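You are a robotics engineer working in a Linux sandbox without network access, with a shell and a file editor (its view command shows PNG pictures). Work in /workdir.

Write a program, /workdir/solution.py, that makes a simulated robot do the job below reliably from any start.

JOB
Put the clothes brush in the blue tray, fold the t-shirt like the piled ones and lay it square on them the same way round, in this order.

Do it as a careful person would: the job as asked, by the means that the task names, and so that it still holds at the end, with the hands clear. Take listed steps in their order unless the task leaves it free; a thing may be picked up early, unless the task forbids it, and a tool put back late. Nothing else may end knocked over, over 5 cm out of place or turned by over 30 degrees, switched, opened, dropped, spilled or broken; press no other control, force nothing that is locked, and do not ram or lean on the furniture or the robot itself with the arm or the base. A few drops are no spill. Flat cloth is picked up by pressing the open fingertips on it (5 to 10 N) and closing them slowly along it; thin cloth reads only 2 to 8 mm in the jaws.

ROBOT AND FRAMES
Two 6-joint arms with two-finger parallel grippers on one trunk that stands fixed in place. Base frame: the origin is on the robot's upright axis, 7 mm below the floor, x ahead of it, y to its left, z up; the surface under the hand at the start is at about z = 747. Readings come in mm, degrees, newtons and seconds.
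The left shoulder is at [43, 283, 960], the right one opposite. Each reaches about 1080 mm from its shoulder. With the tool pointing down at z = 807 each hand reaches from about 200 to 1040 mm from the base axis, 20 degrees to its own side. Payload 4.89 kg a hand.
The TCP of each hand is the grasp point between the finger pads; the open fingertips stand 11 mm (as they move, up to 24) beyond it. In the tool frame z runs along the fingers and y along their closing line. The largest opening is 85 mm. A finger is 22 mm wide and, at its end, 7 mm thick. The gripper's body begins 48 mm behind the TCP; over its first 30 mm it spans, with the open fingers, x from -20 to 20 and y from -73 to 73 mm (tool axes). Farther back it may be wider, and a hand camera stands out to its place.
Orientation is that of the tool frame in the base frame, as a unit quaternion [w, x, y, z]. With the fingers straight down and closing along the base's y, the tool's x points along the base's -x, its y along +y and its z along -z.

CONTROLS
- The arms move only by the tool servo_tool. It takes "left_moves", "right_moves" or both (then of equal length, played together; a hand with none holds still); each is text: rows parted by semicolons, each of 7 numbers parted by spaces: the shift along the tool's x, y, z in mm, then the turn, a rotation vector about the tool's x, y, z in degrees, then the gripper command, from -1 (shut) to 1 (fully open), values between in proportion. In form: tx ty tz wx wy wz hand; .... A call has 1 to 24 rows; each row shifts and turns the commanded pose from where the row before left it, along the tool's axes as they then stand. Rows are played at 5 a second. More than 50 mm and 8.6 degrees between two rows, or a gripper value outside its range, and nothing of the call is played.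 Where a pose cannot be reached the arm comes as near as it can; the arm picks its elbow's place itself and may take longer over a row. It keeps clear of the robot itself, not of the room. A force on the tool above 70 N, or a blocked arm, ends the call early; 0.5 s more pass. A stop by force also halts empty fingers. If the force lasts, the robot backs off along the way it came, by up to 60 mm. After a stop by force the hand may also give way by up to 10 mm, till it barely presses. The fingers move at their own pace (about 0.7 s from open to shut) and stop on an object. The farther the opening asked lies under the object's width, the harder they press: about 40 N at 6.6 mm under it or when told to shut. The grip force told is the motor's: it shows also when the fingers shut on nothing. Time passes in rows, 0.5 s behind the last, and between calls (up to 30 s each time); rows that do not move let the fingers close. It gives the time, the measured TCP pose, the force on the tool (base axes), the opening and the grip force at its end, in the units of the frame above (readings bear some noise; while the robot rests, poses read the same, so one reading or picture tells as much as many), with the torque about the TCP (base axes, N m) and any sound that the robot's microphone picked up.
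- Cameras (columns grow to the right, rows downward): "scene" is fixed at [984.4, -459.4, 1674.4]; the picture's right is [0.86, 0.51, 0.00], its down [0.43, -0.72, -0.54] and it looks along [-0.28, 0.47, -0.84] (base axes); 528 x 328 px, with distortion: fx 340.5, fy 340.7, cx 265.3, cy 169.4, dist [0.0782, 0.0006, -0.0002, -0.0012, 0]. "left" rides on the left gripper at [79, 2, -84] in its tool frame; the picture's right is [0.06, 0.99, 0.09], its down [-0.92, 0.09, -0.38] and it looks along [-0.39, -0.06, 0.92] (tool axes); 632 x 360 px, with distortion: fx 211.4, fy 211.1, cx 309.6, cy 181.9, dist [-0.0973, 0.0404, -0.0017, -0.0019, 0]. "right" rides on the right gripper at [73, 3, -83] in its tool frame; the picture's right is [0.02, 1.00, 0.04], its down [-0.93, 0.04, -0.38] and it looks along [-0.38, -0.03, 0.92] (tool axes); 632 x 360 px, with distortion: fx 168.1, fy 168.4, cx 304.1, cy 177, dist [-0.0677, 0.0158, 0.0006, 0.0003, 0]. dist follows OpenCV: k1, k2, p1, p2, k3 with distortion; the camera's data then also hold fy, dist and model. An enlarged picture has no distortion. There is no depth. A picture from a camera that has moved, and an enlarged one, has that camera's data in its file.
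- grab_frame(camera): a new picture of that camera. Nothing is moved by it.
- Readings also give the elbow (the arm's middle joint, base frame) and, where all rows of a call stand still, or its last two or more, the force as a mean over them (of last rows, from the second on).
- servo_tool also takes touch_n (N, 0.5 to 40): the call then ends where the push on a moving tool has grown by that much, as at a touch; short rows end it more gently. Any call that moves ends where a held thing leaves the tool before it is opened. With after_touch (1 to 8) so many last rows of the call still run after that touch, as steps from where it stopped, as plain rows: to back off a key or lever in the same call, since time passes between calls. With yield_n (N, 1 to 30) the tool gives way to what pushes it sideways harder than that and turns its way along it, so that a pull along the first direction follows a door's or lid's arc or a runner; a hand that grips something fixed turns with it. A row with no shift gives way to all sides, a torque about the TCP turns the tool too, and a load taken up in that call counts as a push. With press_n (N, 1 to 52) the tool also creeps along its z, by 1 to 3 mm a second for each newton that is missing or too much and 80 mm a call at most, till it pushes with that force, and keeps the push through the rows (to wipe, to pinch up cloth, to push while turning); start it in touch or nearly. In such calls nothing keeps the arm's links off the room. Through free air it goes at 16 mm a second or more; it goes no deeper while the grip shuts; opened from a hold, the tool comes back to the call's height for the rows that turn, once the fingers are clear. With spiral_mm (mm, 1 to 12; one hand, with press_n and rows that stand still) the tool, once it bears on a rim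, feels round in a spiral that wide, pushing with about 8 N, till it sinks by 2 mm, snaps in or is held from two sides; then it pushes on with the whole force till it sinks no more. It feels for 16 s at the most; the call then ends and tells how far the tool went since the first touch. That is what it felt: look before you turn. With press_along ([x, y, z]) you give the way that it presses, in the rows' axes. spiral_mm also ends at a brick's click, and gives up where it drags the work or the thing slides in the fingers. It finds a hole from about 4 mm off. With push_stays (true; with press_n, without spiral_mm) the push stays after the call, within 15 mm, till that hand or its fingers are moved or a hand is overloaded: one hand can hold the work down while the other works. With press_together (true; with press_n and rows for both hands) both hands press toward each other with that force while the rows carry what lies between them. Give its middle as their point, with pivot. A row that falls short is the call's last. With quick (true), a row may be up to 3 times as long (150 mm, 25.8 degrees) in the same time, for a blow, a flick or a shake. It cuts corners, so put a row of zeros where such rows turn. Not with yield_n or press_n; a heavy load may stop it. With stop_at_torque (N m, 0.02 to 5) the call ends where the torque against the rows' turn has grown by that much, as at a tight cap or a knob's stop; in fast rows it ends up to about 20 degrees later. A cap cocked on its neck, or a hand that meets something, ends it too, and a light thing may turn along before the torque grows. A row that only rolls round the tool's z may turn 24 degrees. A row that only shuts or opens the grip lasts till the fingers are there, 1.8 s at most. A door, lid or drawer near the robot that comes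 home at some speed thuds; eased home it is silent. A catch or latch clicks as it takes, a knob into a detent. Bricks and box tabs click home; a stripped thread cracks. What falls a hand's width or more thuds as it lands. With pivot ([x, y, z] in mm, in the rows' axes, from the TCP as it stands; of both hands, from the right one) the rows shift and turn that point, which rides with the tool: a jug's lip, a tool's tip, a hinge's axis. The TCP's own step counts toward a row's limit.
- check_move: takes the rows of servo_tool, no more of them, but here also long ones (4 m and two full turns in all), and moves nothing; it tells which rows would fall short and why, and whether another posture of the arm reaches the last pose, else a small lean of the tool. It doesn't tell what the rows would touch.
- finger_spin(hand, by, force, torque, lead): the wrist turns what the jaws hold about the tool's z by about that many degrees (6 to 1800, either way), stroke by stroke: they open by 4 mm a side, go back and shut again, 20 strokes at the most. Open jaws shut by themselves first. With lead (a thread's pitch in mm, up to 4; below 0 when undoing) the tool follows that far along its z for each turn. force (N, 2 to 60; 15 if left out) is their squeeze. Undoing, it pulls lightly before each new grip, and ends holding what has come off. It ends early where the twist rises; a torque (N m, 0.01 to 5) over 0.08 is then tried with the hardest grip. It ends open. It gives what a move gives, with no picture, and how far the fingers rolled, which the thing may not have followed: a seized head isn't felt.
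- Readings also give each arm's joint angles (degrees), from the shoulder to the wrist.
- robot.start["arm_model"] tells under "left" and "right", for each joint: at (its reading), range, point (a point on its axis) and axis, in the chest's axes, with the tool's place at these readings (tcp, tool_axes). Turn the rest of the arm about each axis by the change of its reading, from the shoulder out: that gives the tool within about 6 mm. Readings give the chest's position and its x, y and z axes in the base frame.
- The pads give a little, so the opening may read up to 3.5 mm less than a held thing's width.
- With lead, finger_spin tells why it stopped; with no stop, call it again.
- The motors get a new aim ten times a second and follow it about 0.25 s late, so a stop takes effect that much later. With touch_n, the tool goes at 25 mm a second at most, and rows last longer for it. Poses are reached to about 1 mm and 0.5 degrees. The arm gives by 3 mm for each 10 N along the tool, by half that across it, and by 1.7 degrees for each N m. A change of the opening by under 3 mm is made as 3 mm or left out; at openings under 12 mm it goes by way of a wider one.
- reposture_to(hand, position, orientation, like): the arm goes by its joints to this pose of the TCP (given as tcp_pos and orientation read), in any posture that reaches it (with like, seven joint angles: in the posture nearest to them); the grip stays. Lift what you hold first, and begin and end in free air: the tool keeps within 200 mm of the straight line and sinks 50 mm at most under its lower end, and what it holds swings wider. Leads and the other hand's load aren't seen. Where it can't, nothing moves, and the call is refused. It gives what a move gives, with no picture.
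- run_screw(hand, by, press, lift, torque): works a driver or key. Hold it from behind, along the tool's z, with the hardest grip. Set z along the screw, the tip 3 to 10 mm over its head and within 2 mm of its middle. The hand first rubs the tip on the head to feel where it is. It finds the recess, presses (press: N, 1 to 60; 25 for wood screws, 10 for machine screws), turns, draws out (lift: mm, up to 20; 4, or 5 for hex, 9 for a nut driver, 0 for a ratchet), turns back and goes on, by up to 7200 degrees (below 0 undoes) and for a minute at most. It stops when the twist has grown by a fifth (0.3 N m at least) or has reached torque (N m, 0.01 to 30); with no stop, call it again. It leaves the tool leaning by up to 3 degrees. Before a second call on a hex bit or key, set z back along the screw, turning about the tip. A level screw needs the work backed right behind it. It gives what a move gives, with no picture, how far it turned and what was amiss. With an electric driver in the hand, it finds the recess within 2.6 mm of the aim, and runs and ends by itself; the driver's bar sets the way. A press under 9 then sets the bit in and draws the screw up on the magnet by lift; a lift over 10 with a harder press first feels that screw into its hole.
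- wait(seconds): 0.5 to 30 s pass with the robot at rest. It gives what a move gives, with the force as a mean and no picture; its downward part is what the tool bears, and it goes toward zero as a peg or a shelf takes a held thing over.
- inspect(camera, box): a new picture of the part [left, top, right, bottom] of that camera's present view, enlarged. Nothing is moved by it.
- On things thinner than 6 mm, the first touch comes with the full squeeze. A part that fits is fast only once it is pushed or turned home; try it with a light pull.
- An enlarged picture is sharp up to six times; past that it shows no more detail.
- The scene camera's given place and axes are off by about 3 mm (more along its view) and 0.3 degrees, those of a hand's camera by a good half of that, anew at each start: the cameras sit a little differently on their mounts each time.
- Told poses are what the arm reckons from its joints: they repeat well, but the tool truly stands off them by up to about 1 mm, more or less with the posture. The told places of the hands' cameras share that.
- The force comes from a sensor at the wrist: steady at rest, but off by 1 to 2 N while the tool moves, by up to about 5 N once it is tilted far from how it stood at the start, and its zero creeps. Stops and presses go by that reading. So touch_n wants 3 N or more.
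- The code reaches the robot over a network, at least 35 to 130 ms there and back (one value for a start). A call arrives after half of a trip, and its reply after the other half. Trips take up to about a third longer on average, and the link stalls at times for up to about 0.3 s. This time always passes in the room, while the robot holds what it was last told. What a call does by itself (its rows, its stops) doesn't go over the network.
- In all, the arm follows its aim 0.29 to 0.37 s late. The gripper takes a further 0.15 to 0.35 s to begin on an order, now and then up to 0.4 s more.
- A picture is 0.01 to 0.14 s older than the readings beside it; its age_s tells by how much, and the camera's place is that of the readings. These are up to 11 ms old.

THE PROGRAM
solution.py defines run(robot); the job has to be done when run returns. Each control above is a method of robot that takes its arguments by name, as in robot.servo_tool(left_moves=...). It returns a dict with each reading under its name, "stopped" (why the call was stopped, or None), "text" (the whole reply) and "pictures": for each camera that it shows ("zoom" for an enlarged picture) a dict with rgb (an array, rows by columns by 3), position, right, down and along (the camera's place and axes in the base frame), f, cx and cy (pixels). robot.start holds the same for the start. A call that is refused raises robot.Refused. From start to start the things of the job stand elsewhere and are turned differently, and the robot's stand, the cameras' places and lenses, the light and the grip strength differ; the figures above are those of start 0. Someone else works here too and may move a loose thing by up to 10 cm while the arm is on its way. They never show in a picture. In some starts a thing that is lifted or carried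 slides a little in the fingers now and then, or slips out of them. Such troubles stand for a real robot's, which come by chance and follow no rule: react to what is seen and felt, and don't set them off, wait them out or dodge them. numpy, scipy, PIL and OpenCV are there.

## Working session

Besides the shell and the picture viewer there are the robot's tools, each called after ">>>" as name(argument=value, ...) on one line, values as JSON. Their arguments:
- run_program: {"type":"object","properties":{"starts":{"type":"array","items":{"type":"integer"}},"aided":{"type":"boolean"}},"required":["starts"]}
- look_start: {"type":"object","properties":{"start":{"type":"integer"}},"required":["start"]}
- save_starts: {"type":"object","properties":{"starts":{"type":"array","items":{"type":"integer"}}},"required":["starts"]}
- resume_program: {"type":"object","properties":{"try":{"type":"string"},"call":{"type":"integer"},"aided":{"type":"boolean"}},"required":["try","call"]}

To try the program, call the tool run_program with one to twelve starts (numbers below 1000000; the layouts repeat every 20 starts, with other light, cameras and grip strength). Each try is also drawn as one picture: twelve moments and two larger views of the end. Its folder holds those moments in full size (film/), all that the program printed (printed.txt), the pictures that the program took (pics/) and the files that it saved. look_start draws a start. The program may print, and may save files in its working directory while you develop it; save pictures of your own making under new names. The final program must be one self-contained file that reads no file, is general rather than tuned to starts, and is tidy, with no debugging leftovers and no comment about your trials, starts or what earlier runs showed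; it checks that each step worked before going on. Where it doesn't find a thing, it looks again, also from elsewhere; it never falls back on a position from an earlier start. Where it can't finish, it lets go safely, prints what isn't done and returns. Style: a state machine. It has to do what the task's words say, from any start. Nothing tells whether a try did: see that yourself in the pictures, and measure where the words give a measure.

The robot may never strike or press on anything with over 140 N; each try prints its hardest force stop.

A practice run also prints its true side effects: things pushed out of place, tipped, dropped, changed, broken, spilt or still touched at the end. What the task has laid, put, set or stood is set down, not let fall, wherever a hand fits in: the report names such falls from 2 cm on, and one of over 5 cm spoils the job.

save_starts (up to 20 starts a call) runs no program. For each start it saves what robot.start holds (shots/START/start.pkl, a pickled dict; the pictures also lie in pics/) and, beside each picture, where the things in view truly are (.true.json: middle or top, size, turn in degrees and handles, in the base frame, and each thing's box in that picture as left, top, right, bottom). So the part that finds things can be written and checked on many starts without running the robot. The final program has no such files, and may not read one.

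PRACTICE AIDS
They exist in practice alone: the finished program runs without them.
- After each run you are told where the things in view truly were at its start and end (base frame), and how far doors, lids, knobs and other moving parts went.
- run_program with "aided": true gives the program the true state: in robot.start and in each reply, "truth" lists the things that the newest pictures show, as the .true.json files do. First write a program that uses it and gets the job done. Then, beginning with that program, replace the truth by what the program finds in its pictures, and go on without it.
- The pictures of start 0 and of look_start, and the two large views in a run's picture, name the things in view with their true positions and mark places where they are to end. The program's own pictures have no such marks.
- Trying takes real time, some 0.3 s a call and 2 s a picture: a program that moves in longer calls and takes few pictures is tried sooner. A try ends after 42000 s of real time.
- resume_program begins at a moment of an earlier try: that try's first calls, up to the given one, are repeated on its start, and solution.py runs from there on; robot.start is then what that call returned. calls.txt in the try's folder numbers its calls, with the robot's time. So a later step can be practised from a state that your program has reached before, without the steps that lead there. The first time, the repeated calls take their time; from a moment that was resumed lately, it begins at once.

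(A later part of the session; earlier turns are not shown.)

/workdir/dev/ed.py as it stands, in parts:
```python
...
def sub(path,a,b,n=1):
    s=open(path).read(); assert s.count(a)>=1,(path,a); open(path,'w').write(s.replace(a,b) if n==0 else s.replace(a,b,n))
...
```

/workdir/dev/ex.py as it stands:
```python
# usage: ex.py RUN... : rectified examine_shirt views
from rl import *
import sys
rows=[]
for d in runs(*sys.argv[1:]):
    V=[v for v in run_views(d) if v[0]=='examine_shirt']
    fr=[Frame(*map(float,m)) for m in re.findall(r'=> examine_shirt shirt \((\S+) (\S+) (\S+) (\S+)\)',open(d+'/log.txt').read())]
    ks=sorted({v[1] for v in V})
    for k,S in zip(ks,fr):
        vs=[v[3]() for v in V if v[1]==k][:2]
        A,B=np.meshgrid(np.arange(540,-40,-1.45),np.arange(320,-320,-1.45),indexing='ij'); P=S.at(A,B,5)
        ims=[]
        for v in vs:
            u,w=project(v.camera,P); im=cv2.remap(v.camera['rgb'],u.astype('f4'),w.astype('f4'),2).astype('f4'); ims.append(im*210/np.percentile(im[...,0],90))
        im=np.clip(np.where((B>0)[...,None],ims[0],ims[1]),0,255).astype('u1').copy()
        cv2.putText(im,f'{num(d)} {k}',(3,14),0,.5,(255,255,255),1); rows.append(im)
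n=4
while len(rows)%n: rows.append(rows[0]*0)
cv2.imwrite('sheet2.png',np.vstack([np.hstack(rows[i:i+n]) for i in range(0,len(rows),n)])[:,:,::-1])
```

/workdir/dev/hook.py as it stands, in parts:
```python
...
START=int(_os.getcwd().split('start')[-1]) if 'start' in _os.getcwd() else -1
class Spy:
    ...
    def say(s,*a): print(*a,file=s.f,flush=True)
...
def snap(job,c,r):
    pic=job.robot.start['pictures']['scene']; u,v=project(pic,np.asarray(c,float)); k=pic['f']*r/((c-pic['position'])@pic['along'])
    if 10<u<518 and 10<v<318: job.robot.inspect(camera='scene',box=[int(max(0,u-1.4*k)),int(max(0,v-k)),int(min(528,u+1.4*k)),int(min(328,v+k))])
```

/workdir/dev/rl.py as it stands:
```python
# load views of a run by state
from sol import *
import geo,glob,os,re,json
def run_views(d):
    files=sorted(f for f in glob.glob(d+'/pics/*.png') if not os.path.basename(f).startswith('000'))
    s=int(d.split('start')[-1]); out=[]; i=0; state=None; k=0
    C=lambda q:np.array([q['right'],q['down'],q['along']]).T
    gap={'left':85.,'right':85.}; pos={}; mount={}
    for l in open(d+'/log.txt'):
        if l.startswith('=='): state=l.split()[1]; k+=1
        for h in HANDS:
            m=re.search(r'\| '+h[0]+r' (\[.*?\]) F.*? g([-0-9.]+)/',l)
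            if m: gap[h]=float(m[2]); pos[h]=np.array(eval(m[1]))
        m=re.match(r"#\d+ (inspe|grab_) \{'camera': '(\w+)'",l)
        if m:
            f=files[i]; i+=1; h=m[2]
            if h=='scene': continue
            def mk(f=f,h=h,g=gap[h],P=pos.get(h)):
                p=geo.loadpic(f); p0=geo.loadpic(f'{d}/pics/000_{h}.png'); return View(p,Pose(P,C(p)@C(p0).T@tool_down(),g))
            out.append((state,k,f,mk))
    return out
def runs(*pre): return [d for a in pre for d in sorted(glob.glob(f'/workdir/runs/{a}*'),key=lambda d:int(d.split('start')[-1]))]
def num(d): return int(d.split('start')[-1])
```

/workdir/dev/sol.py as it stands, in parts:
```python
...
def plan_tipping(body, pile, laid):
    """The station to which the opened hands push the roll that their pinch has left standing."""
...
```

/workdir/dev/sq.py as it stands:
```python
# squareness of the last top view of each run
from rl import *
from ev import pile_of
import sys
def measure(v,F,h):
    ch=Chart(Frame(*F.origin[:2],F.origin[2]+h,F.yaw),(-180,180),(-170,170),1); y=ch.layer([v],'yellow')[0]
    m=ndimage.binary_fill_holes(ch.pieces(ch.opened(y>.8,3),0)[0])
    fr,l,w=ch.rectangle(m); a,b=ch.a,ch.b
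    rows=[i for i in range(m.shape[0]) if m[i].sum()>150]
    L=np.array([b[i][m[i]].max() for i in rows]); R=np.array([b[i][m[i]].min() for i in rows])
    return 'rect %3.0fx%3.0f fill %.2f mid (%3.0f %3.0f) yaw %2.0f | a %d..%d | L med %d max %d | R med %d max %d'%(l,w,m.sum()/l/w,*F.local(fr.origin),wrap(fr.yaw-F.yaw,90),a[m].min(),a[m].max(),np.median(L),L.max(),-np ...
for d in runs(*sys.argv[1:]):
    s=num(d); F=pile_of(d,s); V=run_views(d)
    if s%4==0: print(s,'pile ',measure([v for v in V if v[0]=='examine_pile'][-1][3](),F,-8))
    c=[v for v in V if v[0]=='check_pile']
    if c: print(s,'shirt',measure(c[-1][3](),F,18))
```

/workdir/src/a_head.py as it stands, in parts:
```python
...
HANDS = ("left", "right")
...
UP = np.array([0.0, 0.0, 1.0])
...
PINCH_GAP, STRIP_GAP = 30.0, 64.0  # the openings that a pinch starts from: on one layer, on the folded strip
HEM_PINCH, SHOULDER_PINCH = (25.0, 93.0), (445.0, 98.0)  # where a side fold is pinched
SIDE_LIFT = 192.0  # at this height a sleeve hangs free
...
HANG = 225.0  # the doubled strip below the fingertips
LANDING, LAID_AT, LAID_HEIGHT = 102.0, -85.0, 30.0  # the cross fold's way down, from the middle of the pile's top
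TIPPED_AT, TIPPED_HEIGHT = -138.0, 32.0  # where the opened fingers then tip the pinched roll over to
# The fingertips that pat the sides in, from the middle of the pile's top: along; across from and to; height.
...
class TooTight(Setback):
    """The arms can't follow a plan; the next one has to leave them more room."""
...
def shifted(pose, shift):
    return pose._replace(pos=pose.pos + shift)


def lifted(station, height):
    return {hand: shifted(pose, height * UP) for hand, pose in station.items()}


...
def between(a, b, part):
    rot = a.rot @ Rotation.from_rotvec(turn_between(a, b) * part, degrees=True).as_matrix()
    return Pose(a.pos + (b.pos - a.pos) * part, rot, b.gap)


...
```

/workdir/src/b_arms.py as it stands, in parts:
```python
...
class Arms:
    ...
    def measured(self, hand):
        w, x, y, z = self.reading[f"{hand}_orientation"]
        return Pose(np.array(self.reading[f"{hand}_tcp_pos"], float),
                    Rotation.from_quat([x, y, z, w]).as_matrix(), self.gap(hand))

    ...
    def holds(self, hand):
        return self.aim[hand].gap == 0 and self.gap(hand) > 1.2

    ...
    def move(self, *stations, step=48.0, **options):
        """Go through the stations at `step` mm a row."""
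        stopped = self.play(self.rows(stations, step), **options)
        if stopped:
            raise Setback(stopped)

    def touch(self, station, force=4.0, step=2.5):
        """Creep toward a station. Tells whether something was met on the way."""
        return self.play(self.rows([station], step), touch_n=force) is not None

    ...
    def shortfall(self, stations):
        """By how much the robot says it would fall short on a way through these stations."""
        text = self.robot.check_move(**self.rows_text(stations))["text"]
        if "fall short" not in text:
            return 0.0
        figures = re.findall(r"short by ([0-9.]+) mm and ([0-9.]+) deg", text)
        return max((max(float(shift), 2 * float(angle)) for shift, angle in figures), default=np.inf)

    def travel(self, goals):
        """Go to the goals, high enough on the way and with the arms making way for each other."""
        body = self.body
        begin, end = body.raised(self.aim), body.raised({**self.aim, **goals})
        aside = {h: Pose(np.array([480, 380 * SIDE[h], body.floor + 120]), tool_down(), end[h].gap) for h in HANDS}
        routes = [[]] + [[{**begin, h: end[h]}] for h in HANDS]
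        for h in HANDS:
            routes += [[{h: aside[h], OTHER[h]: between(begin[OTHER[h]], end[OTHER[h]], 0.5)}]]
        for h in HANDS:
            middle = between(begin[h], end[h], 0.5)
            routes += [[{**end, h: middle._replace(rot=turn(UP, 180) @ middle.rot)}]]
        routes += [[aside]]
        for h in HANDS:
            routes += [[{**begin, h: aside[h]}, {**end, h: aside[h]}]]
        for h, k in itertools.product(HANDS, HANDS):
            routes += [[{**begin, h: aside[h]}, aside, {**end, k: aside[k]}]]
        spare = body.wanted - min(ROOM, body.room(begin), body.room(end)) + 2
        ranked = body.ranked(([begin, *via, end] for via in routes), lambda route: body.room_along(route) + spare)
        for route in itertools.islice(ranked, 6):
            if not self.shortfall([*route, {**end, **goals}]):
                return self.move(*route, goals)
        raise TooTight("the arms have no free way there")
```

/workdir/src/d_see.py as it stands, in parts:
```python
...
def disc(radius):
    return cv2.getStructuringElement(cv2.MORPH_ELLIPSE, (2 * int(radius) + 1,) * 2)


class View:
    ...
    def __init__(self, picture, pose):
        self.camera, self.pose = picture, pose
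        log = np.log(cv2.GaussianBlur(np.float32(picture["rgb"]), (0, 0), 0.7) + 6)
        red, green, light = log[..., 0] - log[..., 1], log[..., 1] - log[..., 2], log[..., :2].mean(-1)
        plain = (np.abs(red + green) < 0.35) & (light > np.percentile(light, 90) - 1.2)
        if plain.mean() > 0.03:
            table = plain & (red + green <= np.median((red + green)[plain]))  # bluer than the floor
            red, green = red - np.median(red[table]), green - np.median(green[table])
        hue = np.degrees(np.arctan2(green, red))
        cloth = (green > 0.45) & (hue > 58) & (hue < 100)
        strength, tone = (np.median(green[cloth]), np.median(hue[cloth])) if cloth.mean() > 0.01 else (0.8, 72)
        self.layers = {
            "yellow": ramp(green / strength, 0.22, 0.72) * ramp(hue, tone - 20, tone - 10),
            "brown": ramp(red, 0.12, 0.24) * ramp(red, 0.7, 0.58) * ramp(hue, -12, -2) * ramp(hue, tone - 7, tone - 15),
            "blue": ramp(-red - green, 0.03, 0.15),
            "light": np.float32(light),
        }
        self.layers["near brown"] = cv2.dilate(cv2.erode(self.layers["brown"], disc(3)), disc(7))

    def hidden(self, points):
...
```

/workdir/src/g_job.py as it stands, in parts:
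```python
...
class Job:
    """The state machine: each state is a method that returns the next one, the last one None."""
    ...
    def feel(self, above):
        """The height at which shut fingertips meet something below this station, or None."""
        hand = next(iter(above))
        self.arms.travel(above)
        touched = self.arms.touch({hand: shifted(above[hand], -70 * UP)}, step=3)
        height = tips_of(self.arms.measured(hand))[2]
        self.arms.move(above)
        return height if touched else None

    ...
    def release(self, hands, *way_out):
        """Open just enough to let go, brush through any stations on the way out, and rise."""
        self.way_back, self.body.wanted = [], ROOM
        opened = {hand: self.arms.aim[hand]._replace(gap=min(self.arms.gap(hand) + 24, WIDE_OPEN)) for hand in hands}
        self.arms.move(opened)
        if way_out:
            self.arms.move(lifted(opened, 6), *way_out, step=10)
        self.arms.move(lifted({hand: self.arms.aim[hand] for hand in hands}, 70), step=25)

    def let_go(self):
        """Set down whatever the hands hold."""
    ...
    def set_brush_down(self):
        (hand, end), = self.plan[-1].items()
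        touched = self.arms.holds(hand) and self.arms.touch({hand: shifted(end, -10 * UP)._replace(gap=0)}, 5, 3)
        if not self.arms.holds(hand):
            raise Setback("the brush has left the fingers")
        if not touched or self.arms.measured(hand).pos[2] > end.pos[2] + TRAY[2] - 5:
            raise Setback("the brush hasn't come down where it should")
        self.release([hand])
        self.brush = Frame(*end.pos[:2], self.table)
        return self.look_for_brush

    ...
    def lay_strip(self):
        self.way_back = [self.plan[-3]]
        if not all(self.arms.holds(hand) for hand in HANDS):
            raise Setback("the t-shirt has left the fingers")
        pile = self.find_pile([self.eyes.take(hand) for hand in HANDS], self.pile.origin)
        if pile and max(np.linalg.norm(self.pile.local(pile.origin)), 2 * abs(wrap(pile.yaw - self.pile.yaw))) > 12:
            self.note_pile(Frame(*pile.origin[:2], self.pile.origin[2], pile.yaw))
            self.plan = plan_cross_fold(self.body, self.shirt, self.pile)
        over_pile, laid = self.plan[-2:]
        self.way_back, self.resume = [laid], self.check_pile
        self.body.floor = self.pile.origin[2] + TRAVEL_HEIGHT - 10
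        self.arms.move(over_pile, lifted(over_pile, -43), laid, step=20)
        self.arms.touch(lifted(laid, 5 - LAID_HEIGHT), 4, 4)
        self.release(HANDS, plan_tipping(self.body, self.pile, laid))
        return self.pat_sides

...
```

```bash
cd /workdir; python3 dev/seq.py top 023 > /tmp/seq.txt; grep -A1 ' a ' /tmp/seq.txt | grep -v '^--' | sed 's/ a .*//' | paste - - | awk 'NR%2==0'; cd dev; python3 sq.py 023 | grep -v pile; cd ..; for s in 463 476; do sed -n '/== check_pile/,$p' runs/023_start$s/notes.txt | tr '\n' ' ';  grep '=> finish' runs/023_start$s/log.txt | grep -o 'pile ([^)]*)'; done; grep bare runs/023_start463/notes.txt | tr '\n' ' '; cl() { grep -v '^     [TP]' | cut -c1-300 | sed 's/real=[0-9]* //' | grep -v 'grab_\|inspe\|@@'; }; echo; grep -B6 -A3 'above\|exceed\| 70 N\| 93' runs/023_start464/log.txt | cl | head -30; grep -n stopped runs/023_start464/log.txt | cut -c1-300; sed -n '/== lay_strip/,$p' runs/023_start465/log.txt | cl | head -20
```

```text
   463 37	      cor (-140 85 24) (-122 -101 0) (87 -106 26) (74 107 12) neck (92 10 3) top 36
   464 28	      cor (-116 91 22) (-118 -84 8) (84 -112 6) (101 96 26) neck (111 3 2) top 39
   468 28	      cor (-121 86 36) (-117 -89 24) (103 -93 21) (104 95 24) neck (109 3 2) top 44
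   469 28	      cor (-126 92 20) (-136 -93 18) (89 -111 11) (100 93 20) neck (102 5 2) top 42
   470 26	      cor (-124 -92 35) (92 -109 6) (92 103 16) (-126 87 21) neck (108 1 2) top 43
   471 28	      cor (-122 -82 22) (98 -99 17) (96 90 15) (-126 79 32) neck (102 -9 2) top 44
   472 26	      cor (-131 80 12) (-131 -93 9) (85 -115 2) (92 96 20) neck (100 -13 6) top 40
   474 26	      cor (-121 -87 26) (96 -108 5) (104 100 16) (-124 89 29) neck (111 7 2) top 43
   475 28	      cor (-118 86 26) (-115 -84 18) (108 -100 17) (109 95 11) neck (116 1 1) top 35
   476 28	      cor (-115 83 14) (-123 -78 11) (94 -101 26) (109 64 25) neck (109 -24 2) top 40
   478 26	      cor (-121 84 16) (-120 -100 17) (101 -98 19) (90 101 10) neck (98 9 2) top 45
463 shirt rect 249x233 fill 0.87 mid (-15  -5) yaw  4 | a -145..109 | L med 102 max 116 | R med 112 max 116
464 shirt rect 245x218 fill 0.85 mid ( -7  -0) yaw -1 | a -130..116 | L med 96 max 107 | R med 97 max 110
468 shirt rect 250x202 fill 0.91 mid ( -7  -5) yaw  1 | a -132..118 | L med 91 max 97 | R med 100 max 105
469 shirt rect 256x213 fill 0.90 mid (-20 -10) yaw -1 | a -147..108 | L med 94 max 96 | R med 110 max 117
470 shirt rect 255x212 fill 0.88 mid (-12  -1) yaw -1 | a -141..114 | L med 96 max 104 | R med 102 max 108
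471 shirt rect 254x210 fill 0.84 mid (-14  -2) yaw  0 | a -141..113 | L med 90 max 103 | R med 96 max 107
472 shirt rect 254x221 fill 0.86 mid (-14  -8) yaw  2 | a -140..115 | L med 93 max 104 | R med 112 max 115
474 shirt rect 250x217 fill 0.89 mid ( -7  -5) yaw  2 | a -133..119 | L med 98 max 105 | R med 103 max 111
475 shirt rect 249x208 fill 0.88 mid ( -5  -2) yaw  1 | a -130..120 | L med 92 max 103 | R med 99 max 104
476 shirt rect 247x222 fill 0.82 mid ( -7  -2) yaw -2 | a -131..118 | L med 91 max 106 | R med 104 max 115
478 shirt rect 250x214 fill 0.88 mid (-21  -8) yaw  3 | a -146..106 | L med 93 max 103 | R med 105 max 110
== check_pile    ~ find_print (490 288 815 22.3)    ~ top_layer (array([-146., -116.]), array([108., 118.])) == finish pile (504 292 803 19.7)
== check_pile    ~ find_print (496 390 811 -5.7)    ~ top_layer (array([-134., -116.]), array([120., 108.])) == finish pile (493 413 805 4.7)
   ~ bare_area 1179    ~ bare_area 918    ~ bare_area 0    ~ bare_area 0    ~ bare_area 0 
   => survey shirt (287 -41 746 -1.3) pile (424 336 801 3.9) tray None brush None table 746.3
== feel_table
#6 servo  t=6.1 | l [399.8,640.3,1199.8] F[0.0,-0.7,-0.2] g85.3/0.1 | r [340.9,-272.9,820.2] F[0.6,0.0,0.4] g0.0/26.1 
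#7 servo {'touch_n': 4.0} t=10.6 | r [342.0,-272.8,769.0] F[0.3,-0.1,0.6] g0.0/26.5 stopped in row 21 (right hand): the force on the tool passed its limit at 93 N (the readin
#8 servo  t=11.7 | l [400.1,640.0,1200.1] F[-0.2,0.4,0.2] g85.3/0.0 | r [341.9,-272.8,820.0] F[-0.2,-0.2,-0.1] g0.0/26.9 
   => feel_table shirt (287 -41 746 -1.3) pile (424 336 801 3.9) tray None brush None table 745.0
== look_for_brush
10:#7 servo {'touch_n': 4.0} real=11 t=10.6 | r [342.0,-272.8,769.0] F[0.3,-0.1,0.6] g0.0/26.5 stopped in row 21 (right hand): the force on the tool passed its limit at 93 N (the readin
42:#25 servo {'touch_n': 5} real=49 t=40.9 | l [697.0,393.6,785.4] F[-0.1,0.2,-0.4] g43.9/34.3 stopped in row 14 (left hand): the force on the tool changed by as much as was asked; the 
126:#83 servo {'touch_n': 4.0} real=1001 t=123.1 | l [424.7,337.4,830.6] F[0.2,0.7,-0.4] g0.0/27.5 stopped in row 16 (left hand): the force on the tool changed by as much as was asked; the 
151:#97 servo {'touch_n': 4} real=1814 t=154.8 | l [334.5,386.4,846.5] F[0.3,0.7,1.8] g6.5/12.2 | r [340.0,274.1,844.1] F[0.6,0.5,1.2] g6.5/13.9 stopped in row 7 (left hand): the force on the tool changed by as much as was asked; the c
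== lay_strip
#97 servo  t=152.0 | l [273.0,478.8,859.9] F[1.5,-1.5,0.9] g7.0/12.6 | r [276.5,365.6,857.2] F[0.5,1.5,-1.7] g6.2/14.2 
#98 servo {'touch_n': 4} t=153.7 | l [273.1,479.5,847.2] F[0.7,-1.7,2.1] g7.0/13.0 | r [276.2,366.5,846.0] F[0.0,0.5,1.1] g6.2/13.7 stopped in row 6 (right hand): the force on the tool changed by as much as was asked; the 
#99 servo  t=155.9 | l [272.9,479.2,847.4] F[0.3,-0.4,3.5] g30.8/0.1 | r [275.4,366.2,846.1] F[-0.7,0.6,1.7] g31.6/0.0 
#100 servo  t=159.1 | l [243.5,477.2,870.8] F[0.7,0.0,0.8] g30.0/0.0 | r [243.7,367.0,870.3] F[-0.1,-0.7,-2.6] g30.0/0.1 
#101 servo  t=160.2 | l [243.3,477.0,904.1] F[0.6,-0.3,0.4] g30.0/0.1 | r [242.9,366.5,897.3] F[-0.3,-0.6,-2.3] g30.0/0.2 left hand out of reach, approached as far as the arm can: row 2 (row 2: the arm would meet the other arm; short by 13.0 mm and 0.0 degrees) right hand out of reach, app
   => lay_strip shirt (259 5 749 6.9) pile (346 429 811 2.0) tray (633 500 749 102.9) brush (635 494 749 102.2) table 749.4
== recover
#102 wait {'seconds': 0.8} t=161.6 | l [243.4,477.1,904.0] F[0.8,0.0,0.4] g30.0/0.3 | r [243.0,366.5,897.3] F[-0.1,-0.5,-2.0] g30.0/0.1 
   => recover shirt (259 5 749 6.9) pile (346 429 811 2.0) tray (633 500 749 102.9) brush (635 494 749 102.2) table 749.4
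== check_pile
#103 check  left hand would fall short: row 1, 2 (row 1: the arm would meet the other arm; short by 9.0 mm and 0.0 degrees; another posture of the arm reaches the last pose)
right hand would fall short: row 1, 3  
#104 check  left hand would fall short: row 1 (row 1: the arm would meet the other arm; short by 9.0 mm and 0.0 degrees; another posture of the arm reaches the last pose)
right hand would fall short: row 1, 2 (ro 
#105 check  left hand would fall short: row 1 (row 1: the arm would meet the other arm; short by 9.0 mm and 0.0 degrees; another posture of the arm reaches the last pose)
right hand would fall short: row 1 (row 1 
#106 check  left hand would fall short: row 1 (row 1: the arm would meet the other arm; short by 9.0 mm and 0.0 degrees; another posture of the arm reaches the last pose)
right hand would fall short: row 1 (row 1 
#107 check  left hand would fall short: row 1, 3 (row 1: the arm would meet the other arm; short by 9.0 mm and 0.0 degrees; another posture of the arm reaches the last pose)
```

View /workdir/dev/sheet.png

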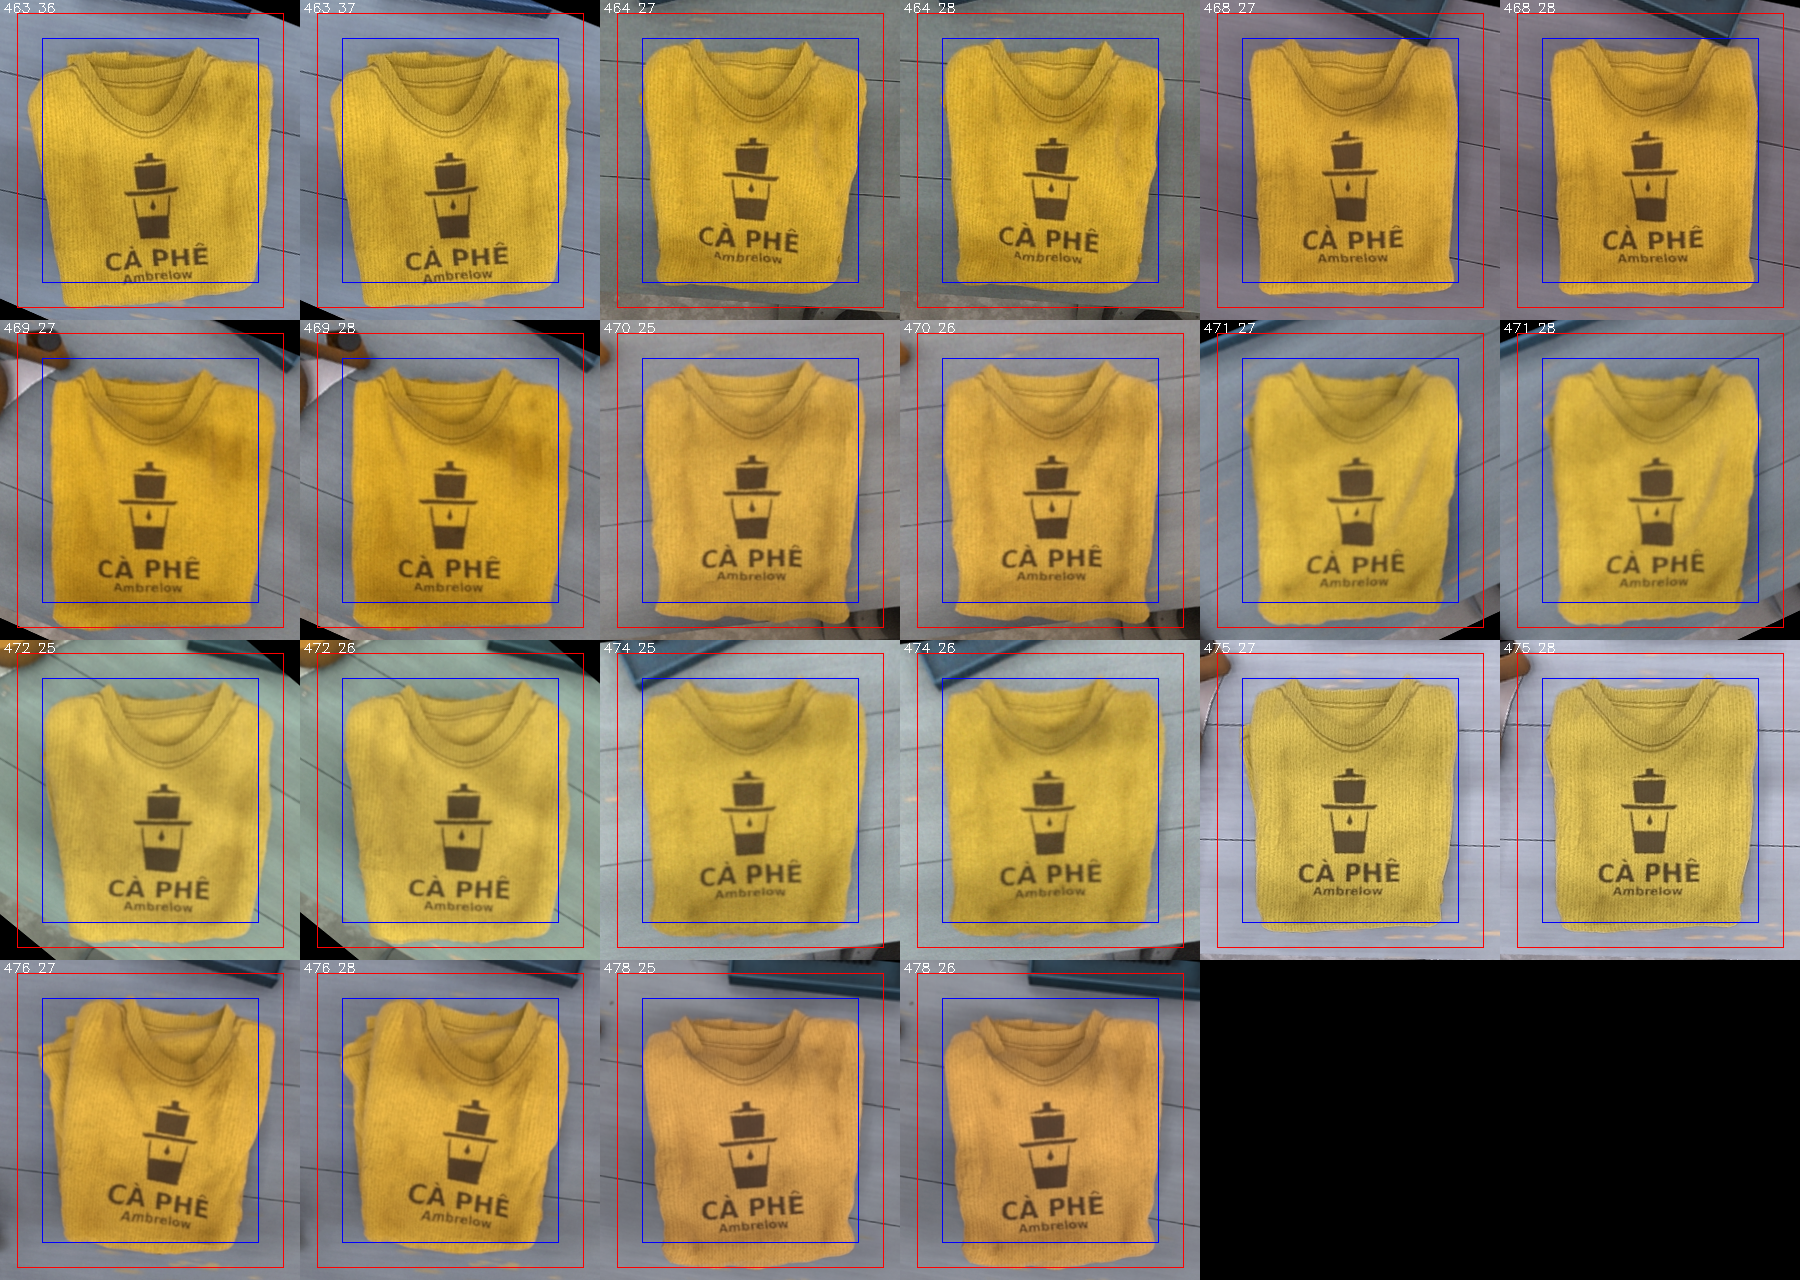

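```bash
cd /workdir; grep -n 'passed its limit' runs/023_start464/calls.txt runs/023_start464/printed.txt | cut -c1-600; sed -n 5,10p runs/023_start464/calls.txt | cut -c1-500; grep -l 'passed its limit' runs/*/log.txt; grep -h -A2 '== feel_table' runs/02[123]*/log.txt | grep touch_n | sed 's/.*| //; s/stopped.*row/row/' | cut -c1-70 | head -12; sed -n '/== examine_pile/,/== pat_sides/p' runs/023_start476/log.txt | cut -c1-260 | sed 's/real=[0-9]* //' | grep -v 'grab_\|inspe\|@@\|     P'; cd dev; python3 ex.py 023_start476 023_start472
```

```text
5 3.0 s check_move
6 6.1 s servo_tool
7 10.6 s servo_tool
8 11.7 s servo_tool
9 11.9 s check_move
10 15.3 s servo_tool
runs/012_start66/log.txt
runs/023_start464/log.txt
r [439.9,-314.8,758.0] F[0.6,0.2,1.2] g0.0/18.2 row 19 (right hand): t
r [536.6,-323.8,766.9] F[0.1,0.7,1.0] g0.0/23.2 row 19 (right hand): t
r [463.5,-365.5,765.4] F[0.4,0.5,0.9] g0.0/26.6 row 19 (right hand): t
r [346.4,-201.1,773.2] F[0.0,-0.1,0.6] g0.0/17.9 row 19 (right hand): 
r [542.5,-301.8,760.7] F[0.4,0.3,0.5] g0.0/28.9 row 20 (right hand): t
r [456.0,-240.5,764.8] F[0.8,0.1,1.2] g0.0/15.1 row 19 (right hand): t
r [475.1,-247.1,762.7] F[0.1,0.8,0.9] g0.0/22.8 row 18 (right hand): t
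r [483.2,-213.4,760.5] F[0.3,-0.2,1.4] g0.0/28.8 row 20 (right hand): 
r [450.2,-249.0,772.8] F[-0.1,-0.6,1.2] g0.0/24.1 row 19 (right hand):
r [563.9,-296.5,763.7] F[-0.8,-0.4,0.1] g0.0/31.9 row 19 (right hand):
l [550.9,77.2,758.6] F[-0.5,-0.8,0.8] g0.0/20.2 row 21 (left hand): th
l [543.4,13.4,768.5] F[-0.3,-0.1,0.5] g0.0/35.8 row 20 (left hand): th
== examine_pile
     T {corners: [[305,62,752],[299,-104,748],[765,-136,748],[771,44,759]],top_z: 768,own_corners: [[302,-10,748],[308,-37,746],[689,45,746],[679,-102,752]],lies_open: 0.47,neck: [774,-46,746]}
#81 servo  t=119.0 | l [535.1,416.7,1089.8] F[-0.2,-0.3,-0.3] g85.3/0.1 | r [399.8,-638.7,1200.8] F[-0.2,0.2,-0.4] g85.3/0.2 
     T {corners: [[305,62,752],[299,-104,748],[765,-136,748],[771,44,759]],top_z: 768,own_corners: [[302,-10,748],[308,-37,746],[689,45,746],[679,-102,752]],lies_open: 0.47,neck: [774,-46,746]}
#84 servo  t=121.3 | l [493.6,413.1,874.0] F[-1.2,0.3,-0.5] g0.0/27.4 | r [400.1,-638.6,1200.9] F[-0.2,0.2,-0.2] g85.3/0.0 
#85 servo {'touch_n': 4.0} t=125.4 | l [494.5,413.4,829.4] F[-0.8,-0.3,0.0] g0.0/28.0 stopped in row 18 (left hand): the force on the tool changed by as much as was asked; the 
#86 servo  t=126.2 | l [492.4,413.3,873.3] F[-0.6,-0.3,-0.2] g0.0/27.8 | r [400.2,-638.4,1201.0] F[-0.1,0.9,-0.3] g85.3/0.0 
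   => examine_pile shirt (296 -21 745 -2.9) pile (493 413 805 4.7) tray (750 367 745 76.8) brush (752 370 745 77.0) table 744.6
== lift_strip
#88 servo  t=130.3 | l [541.4,18.9,816.5] F[0.0,0.6,-0.3] g64.3/0.0 | r [535.7,-84.8,815.8] F[-0.5,1.3,0.0] g63.9/0.0 
     T {corners: [[305,62,752],[299,-104,748],[765,-136,748],[771,44,759]],top_z: 768,own_corners: [[302,-10,748],[308,-37,746],[689,45,746],[679,-102,752]],lies_open: 0.47,neck: [774,-46,746]}
     T {corners: [[305,62,752],[299,-104,748],[765,-136,748],[771,44,759]],top_z: 768,own_corners: [[302,-10,748],[308,-37,746],[689,45,746],[679,-102,752]],lies_open: 0.47,neck: [774,-46,746]}
#92 servo  t=131.7 | l [541.7,18.6,776.3] F[0.2,0.7,-1.0] g64.3/0.1 | r [536.9,-84.7,776.2] F[-0.9,1.0,0.6] g63.9/0.2 
#93 servo {'press_n': 8} t=140.8 | l [542.5,15.8,774.3] F[-0.5,1.5,9.7] g8.2/12.6 | r [537.0,-81.7,774.4] F[-2.2,1.5,10.1] g7.1/12.6 
#94 servo  t=144.8 | l [728.3,11.5,1088.7] F[0.2,-1.6,-1.2] g7.5/10.6 | r [723.1,-100.6,1089.9] F[-0.2,2.3,-0.9] g6.8/12.0 
#95 servo  t=149.0 | l [591.5,475.8,1091.5] F[0.8,-2.1,-1.5] g7.5/10.5 | r [588.6,363.0,1087.4] F[-1.4,1.5,0.2] g6.5/11.3 
   => lift_strip shirt (296 -21 745 -2.9) pile (493 413 805 4.7) tray (750 367 745 76.8) brush (752 370 745 77.0) table 744.6
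== lay_strip
     T {corners: [[543,514,868],[594,322,855],[657,330,872],[633,505,867]],top_z: 1094,own_corners: [[580,474,852],[595,364,847],[593,461,904],[622,361,939]],lies_open: 0.08,neck: [620,415,858]}
     T {corners: [[546,514,868],[595,322,855],[664,338,870],[634,504,867]],top_z: 1094,own_corners: [[581,474,852],[596,364,847],[593,461,904],[622,361,939]],lies_open: 0.08,neck: [619,415,858]}
#98 servo  t=153.5 | l [400.6,460.9,862.8] F[0.9,-1.4,-0.6] g7.5/10.7 | r [407.4,348.4,862.1] F[-0.3,2.9,0.4] g6.5/11.1 
#99 servo {'touch_n': 4} t=155.7 | l [400.4,461.8,842.9] F[0.3,0.1,1.0] g7.5/10.6 | r [407.6,349.4,841.8] F[-0.7,2.4,2.3] g6.5/11.2 stopped in row 7 (left hand): the force on the tool changed by as much as was asked; the c
#100 servo  t=157.1 | l [400.2,461.6,841.6] F[0.7,1.2,-0.9] g31.6/0.1 | r [407.9,348.2,841.9] F[-0.9,1.0,0.1] g30.3/0.1 
#101 servo  t=158.9 | l [354.7,455.7,863.6] F[1.4,0.9,-0.7] g28.6/0.2 | r [364.1,344.6,864.9] F[0.6,1.4,-0.3] g30.3/0.0 
#102 servo  t=160.2 | l [353.9,456.1,934.2] F[1.2,1.1,-1.4] g28.6/0.1 | r [363.8,344.8,934.8] F[-0.4,1.2,-0.7] g30.3/0.0 
   => lay_strip shirt (296 -21 745 -2.9) pile (493 413 805 4.7) tray (750 367 745 76.8) brush (752 370 745 77.0) table 744.6
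== pat_sides
```

```bash
cd /workdir/dev; grep -h 'passed its' ../runs/012_start66/log.txt | cut -c1-250; cat > t9.py <<'EOF'
from rl import *
tiles=[]
for d in runs('023_start463','023_start469'):
    V=[v for v in run_views(d) if v[0]=='carry_brush']
    for st,k,f,mk in V[:1]:
        v=mk(); rgb=v.camera['rgb']
        L=np.dstack([v.layers['near brown'],v.layers['yellow'],v.layers['blue']])*255
        tiles.append(np.hstack([rgb,L.astype('u1')]))
cv2.imwrite('sheet2.png',np.vstack(tiles)[:,:,::-1])
EOF
python3 t9.py; for d in ../runs/02[23]*; do grep -A1 '== carry' $d/notes.txt | grep -o '[0-9]*$'; done | tr '\n' ' '
```

```text
#41 servo  real=123 t=79.2 | l [273.7,-307.4,795.8] F[8.6,2.0,-10.3] g84.0/0.1 | r [400.7,-638.5,1201.7] F[0.5,0.1,0.3] g85.2/0.1 stopped in row 3 (left hand): the force on the tool passed its limit at 82 N (the readings
#42 servo  real=124 t=80.4 | l [278.6,-299.7,801.1] F[8.8,1.9,-8.9] g84.0/0.1 | r [400.8,-638.2,1201.6] F[0.9,0.7,-0.3] g85.2/0.1 stopped in row 3 (left hand): the force on the tool passed its limit at 82 N (the readings
#43 servo  real=125 t=81.5 | l [282.8,-293.1,807.6] F[6.4,3.0,-4.1] g79.2/0.1 | r [400.9,-638.1,1201.2] F[1.4,-0.5,-0.9] g85.2/0.1 stopped in row 3 (left hand): the force on the tool passed its limit at 74 N (the readings
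#44 servo  real=127 t=82.8 | l [289.3,-285.9,815.4] F[8.2,0.9,-5.8] g84.5/0.0 | r [400.8,-637.5,1201.5] F[1.0,0.9,0.7] g85.2/0.0 stopped in row 3 (left hand): the force on the tool passed its limit at 72 N (the readings
0 0 0 0 0 0 0 0 0 0 0 0 0 1179 918 0 0 0 0 0 0 0 0 0 0 0 
```

View /workdir/dev/sheet2.png

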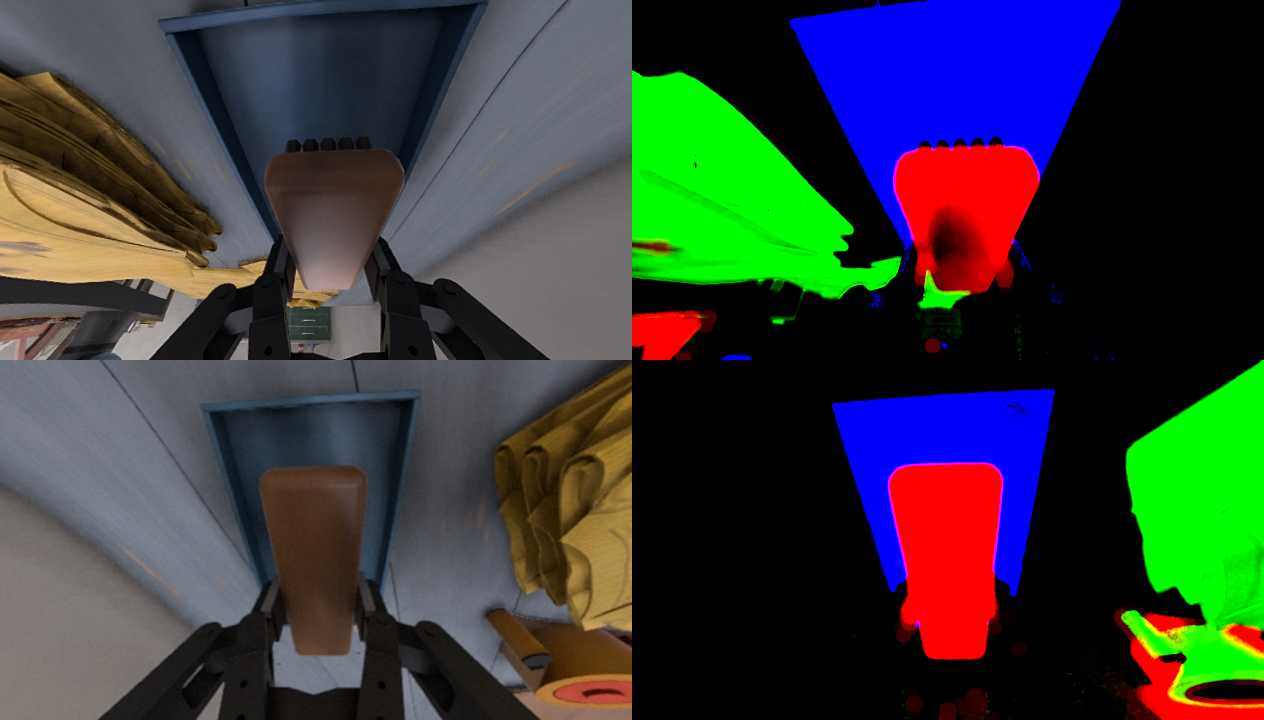

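```bash
cd /workdir/dev; python3 - <<'EOF'
from ed import *
sub('src/a_head.py',"(25.0, 93.0), (445.0, 98.0)","(25.0, 96.0), (445.0, 101.0)")
sub('src/a_head.py',"102.0, -85.0, 30.0  # the cross fold's way down, from the middle of the pile's top\n","96.0, -79.0, 30.0  # the cross fold's way down, from the middle of the pile's top\nBULGE = 0.0\n")
sub('src/a_head.py',"-138.0, 32.0","-128.0, 33.0")
sub('src/d_see.py',"""        self.layers["near brown"] = cv2.dilate(cv2.erode(self.layers["brown"], disc(3)), disc(7))
""","""        with_glare = cv2.morphologyEx(cv2.erode(self.layers["brown"], disc(3)), cv2.MORPH_CLOSE, np.ones((1, 121)))
        self.layers["near brown"] = cv2.dilate(with_glare, disc(7))
""")
sub('src/g_job.py',"""        touched = self.arms.touch({hand: shifted(above[hand], -70 * UP)}, step=3)
""","""        touched = any(self.arms.touch({hand: shifted(above[hand], -depth * UP)}, step=step)
                      for depth, step in ((36, 4.0), (70, 1.0)))
""")
sub('src/g_job.py',"""        touched = self.arms.holds(hand) and self.arms.touch({hand: shifted(end, -10 * UP)._replace(gap=0)}, 5, 3)
""","""        below = {hand: shifted(end, -10 * UP)._replace(gap=0)}
        touched = self.arms.holds(hand) and self.arms.touch(below, 5, 2)
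        if touched and self.arms.measured(hand).pos[2] > end.pos[2] + 10:
            self.arms.touch(below, 12, 2)  # levels a brush that has tilted in the fingers
""")
sub('src/b_arms.py',"""        for route in itertools.islice(ranked, 6):
            if not self.shortfall([*route, {**end, **goals}]):
                return self.move(*route, goals)
        raise TooTight("the arms have no free way there")
""","""        checked = []
        for route in itertools.islice(ranked, 6):
            checked.append((self.shortfall([*route, {**end, **goals}]), route))
            if not checked[-1][0]:
                break
        short, route = min(checked, key=lambda entry: entry[0])
        if short > 14:
            raise TooTight("the arms have no free way there")
        self.move(*route, goals)
""")
sub('src/g_job.py',"""        self.arms.move(over_pile, lifted(over_pile, -43), laid, step=20)
""","""        landed = lifted(over_pile, -43)
        halfway = {hand: shifted(between(landed[hand], laid[hand], 0.5), BULGE * (UP - self.pile.along)) for hand in HANDS}
        self.arms.move(over_pile, landed, halfway, laid, step=20)
""")
sub('src/g_job.py',"""        self.release(HANDS, plan_tipping(self.body, self.pile, laid))
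""","""        tipped = plan_tipping(self.body, self.pile, laid)
        self.release(HANDS, tipped, lifted(tipped, 25), lifted(laid, 40))
""")
sub('src/g_job.py','''        """Open just enough to let go, brush through any stations on the way out, and rise."""''','''        """Open just enough to let go, and leave by the given stations or else straight up."""''')
sub('src/g_job.py',"""        if way_out:
            self.arms.move(lifted(opened, 6), *way_out, step=10)
        self.arms.move(lifted({hand: self.arms.aim[hand] for hand in hands}, 70), step=25)
""","""        if way_out:
            self.arms.move(lifted(opened, 6), *way_out, step=10)
        else:
            self.arms.move(lifted(opened, 70), step=25)
""")
EOF
cd ..; cat > dev/var.py <<'EOF'
LANDING,BULGE={483:(88,0),485:(88,0),496:(88,0),492:(88,0),489:(100,18),498:(100,18),516:(100,18),503:(100,18),481:(88,18),494:(88,18),497:(100,-12),490:(100,-12)}[START]
_rel=Job.release
def _release(self,hands,*w):
    if w: self.robot.say('@@ down'); snap(self,self.pile.origin,170)
    return _rel(self,hands,*w)
Job.release=_release
EOF
./build.sh dev/hook.py dev/full.py dev/var.py; cd dev; python3 t13.py 022 023 | cut -c1-150; grep -h -A0 '=> examine_pile\|=> survey' ../runs/023*/log.txt | grep -o 'pile ([^)]*)' | awk '{print $4}' | paste - - | tr '\n' ';'; for d in ../runs/02[23]*; do grep -A1 '== examine_pile' $d/notes.txt | tail -1 | awk '{printf "%s ", $5}'; grep '=> examine_pile' $d/log.txt | grep -o 'pile ([^)]*)' | awk '{printf "%s; ", $4}'; done
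```

```text
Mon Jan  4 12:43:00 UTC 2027
440 T  -0  -5   2| -1  -2   0 B  -3   2  -0| -2   1   0| -1   2   0 lies 1 bare 0 end T  -0  -2   0 B  -3  -3   1 S   0   0   0
441 T  -0   1   0| -1   2   0 B   1  -1  -1|  0  -3  -1| -2  -3  -1 lies 1 bare 0 end T  -1   2   0 B  -2   4  -0 S   1  -4   0
442 T  -4  -8  -0| -1  -1  -0 B  -1  -2   0| -2  -3   0| -1   0  -0 lies 1 bare 0 end T  -1  -0  -0 B  -2  -3  -1 S  -4   1  -0
445 T  -1  -2   0|  1   1  -0 B  -1   0   1| -0   1   0|  2  -0  -1 lies 1 bare 0 end T   2   1  -0 B   7  -1  -0 S  -4  -1   1
446 T  -2  -1   0|  1   2  -0 B  -1  -2  -1| -1  -2  -0|  3  -1  -0 lies 1 bare 0 end T   1   1  -0 B   1   4  -0 S  -0  -2   0
447 T   7  -2   0|  2  -1   0 B  -3   1   1| -1   0  -0|  0   2  -0 lies 1 bare 0 end T   2  -1   0 B   6   2  -0 S   2  -2  -0
450 T  -3   0  -1| -3   3  -1 B  -1  -0   0| -0   1   0|  3   2   0 lies 1 bare 0 end T  -3   3  -0 B  -4   6   0 S   1   7  -1
451 T  -1  -5   1| -2  -2   0 B  -0   1   1|  0   2   1|  1   0   1 lies 1 bare 0 end T  -1  -2   0 B  -1  -4   0 S   1   0   0
453 T   2  -3  -1|  2  -1  -0 B  -1   2  -1| -0   1  -1| -0   3  -1 lies 1 bare 0 end T   2  -1  -0 B   2  -4  -2 S  -0  -0   0
454 T  -1  -8  -1|  1  -2   0 B  -2  -1   0| -1  -0   0|  1   2   0 lies 1 bare 0 end T   1  -2   0 B   4  -1   0 S  -2  -2   0
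457 T  -0  -2   0| -1   0  -0 B  -1  -0   2| -1  -1   1|  1  -1   1 lies 1 bare 0 end T  -1  -0  -0 B   2  -3   0 S  -1  -0  -0
459 T  -4 -10  -2| -2  -2   1 B  -1   1   0| -0   0   1| -0   0   0 lies 1 bare 0 end T  -2  -1   1 B   2  -2   1 S  -2   6  -0
463 T  -0   6   1|  0   2   0 B  -1   0   0| -1   0   0|  4  -0   0 lies 1 bare 0 end T   0   2   0 B  -4   3   1 S   2   0  -0
464 T  -4   1   0|  1  -1  -0 B   2   5   0|  2   3   0| -0   1   0 lies 1 bare 0 end T   1  -0  -0 B   6  -3  -0 S  -1  -2  -0
465 T  -2  -0  -0|  1   1  -0 B  -3  -1   0| -2  -1  -1|  3   0   0 lies 1 bare 0 end T   1   1  -0 B   7   1  -1 S  -5  -2   1
468 T   0  -2   1|  1   1   1 B  -3   1   0| -1   1   0|  1  -1  -0 lies 1 bare 0 end T   2   1   1 B   1   0  -0 S  -0  -2   0
469 T   1  -4   0|  2  -1   0 B  -5   0   0| -3   1  -0| -0   3  -0 lies 1 bare 0 end T   2  -2   0 B  11  -3  -0 S  -5  -4  -0
470 T  -3  -3  -2| -1  -0  -0 B  -2  -2   0| -3  -0   0|  0   1   0 lies 1 bare 0 end T  -1  -0  -0 B  -3  -2   0 S  -0  -1   0
471 T  -7  -2  -1| -2   0   0 B  -0   1   1|  0   1   0|  2   2   0 lies 1 bare 0 end T  -2  -0   0 B  -6  -1  -0 S   2   2   0
472 T   3  -4  -1|  2   1  -1 B  -2   1   0| -1  -0   0|  2  -2   0 lies 1 bare 0 end T   2   1  -1 B   4   2  -0 S  -1  -0   0
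474 T   3  -3   0|  1   2   0 B  -3  -2   1| -3  -2   0| -0   2  -0 lies 1 bare 0 end T   2   1   0 B  -2   2  -0 S  -1   0  -0
475 T   1  -6   1|  1  -2  -0 B  -4  -2   1| -3  -2   1| -1  -1   1 lies 1 bare 0 end T   2  -2  -0 B  -1  -3  -1 S  -3  -3   0
476 T  -4   1  -0| -1   2  -0 B  -0   1   0|  0   1   0| -2   0  -0 lies 1 bare 0 end T  -1   2  -0 B  -3   3   0 S   3  -0   0
478 T   5  -4   0|  3  -3   0 B   1   3   0|  1   2   0|  1   2   1 lies 1 bare 0 end T   3  -3   0 B   5  -7   0 S  -1  -3   0
800	803;801	807;805	811;794	799;797	802;796	798;797	799;800	797;785	792;796	802;802	805;807	805;790 809; 781 794; 788 804; 794 808; 782 797; 782 796; 783 798; 786 798; 796 811; 776 792; 779 796; 792 809; 787 803; 792 807; 799 811; 784 799; 785 802; 786 798; 783 799; 780 797; 773 792; 786 802; 794 805; 790 805; 
```

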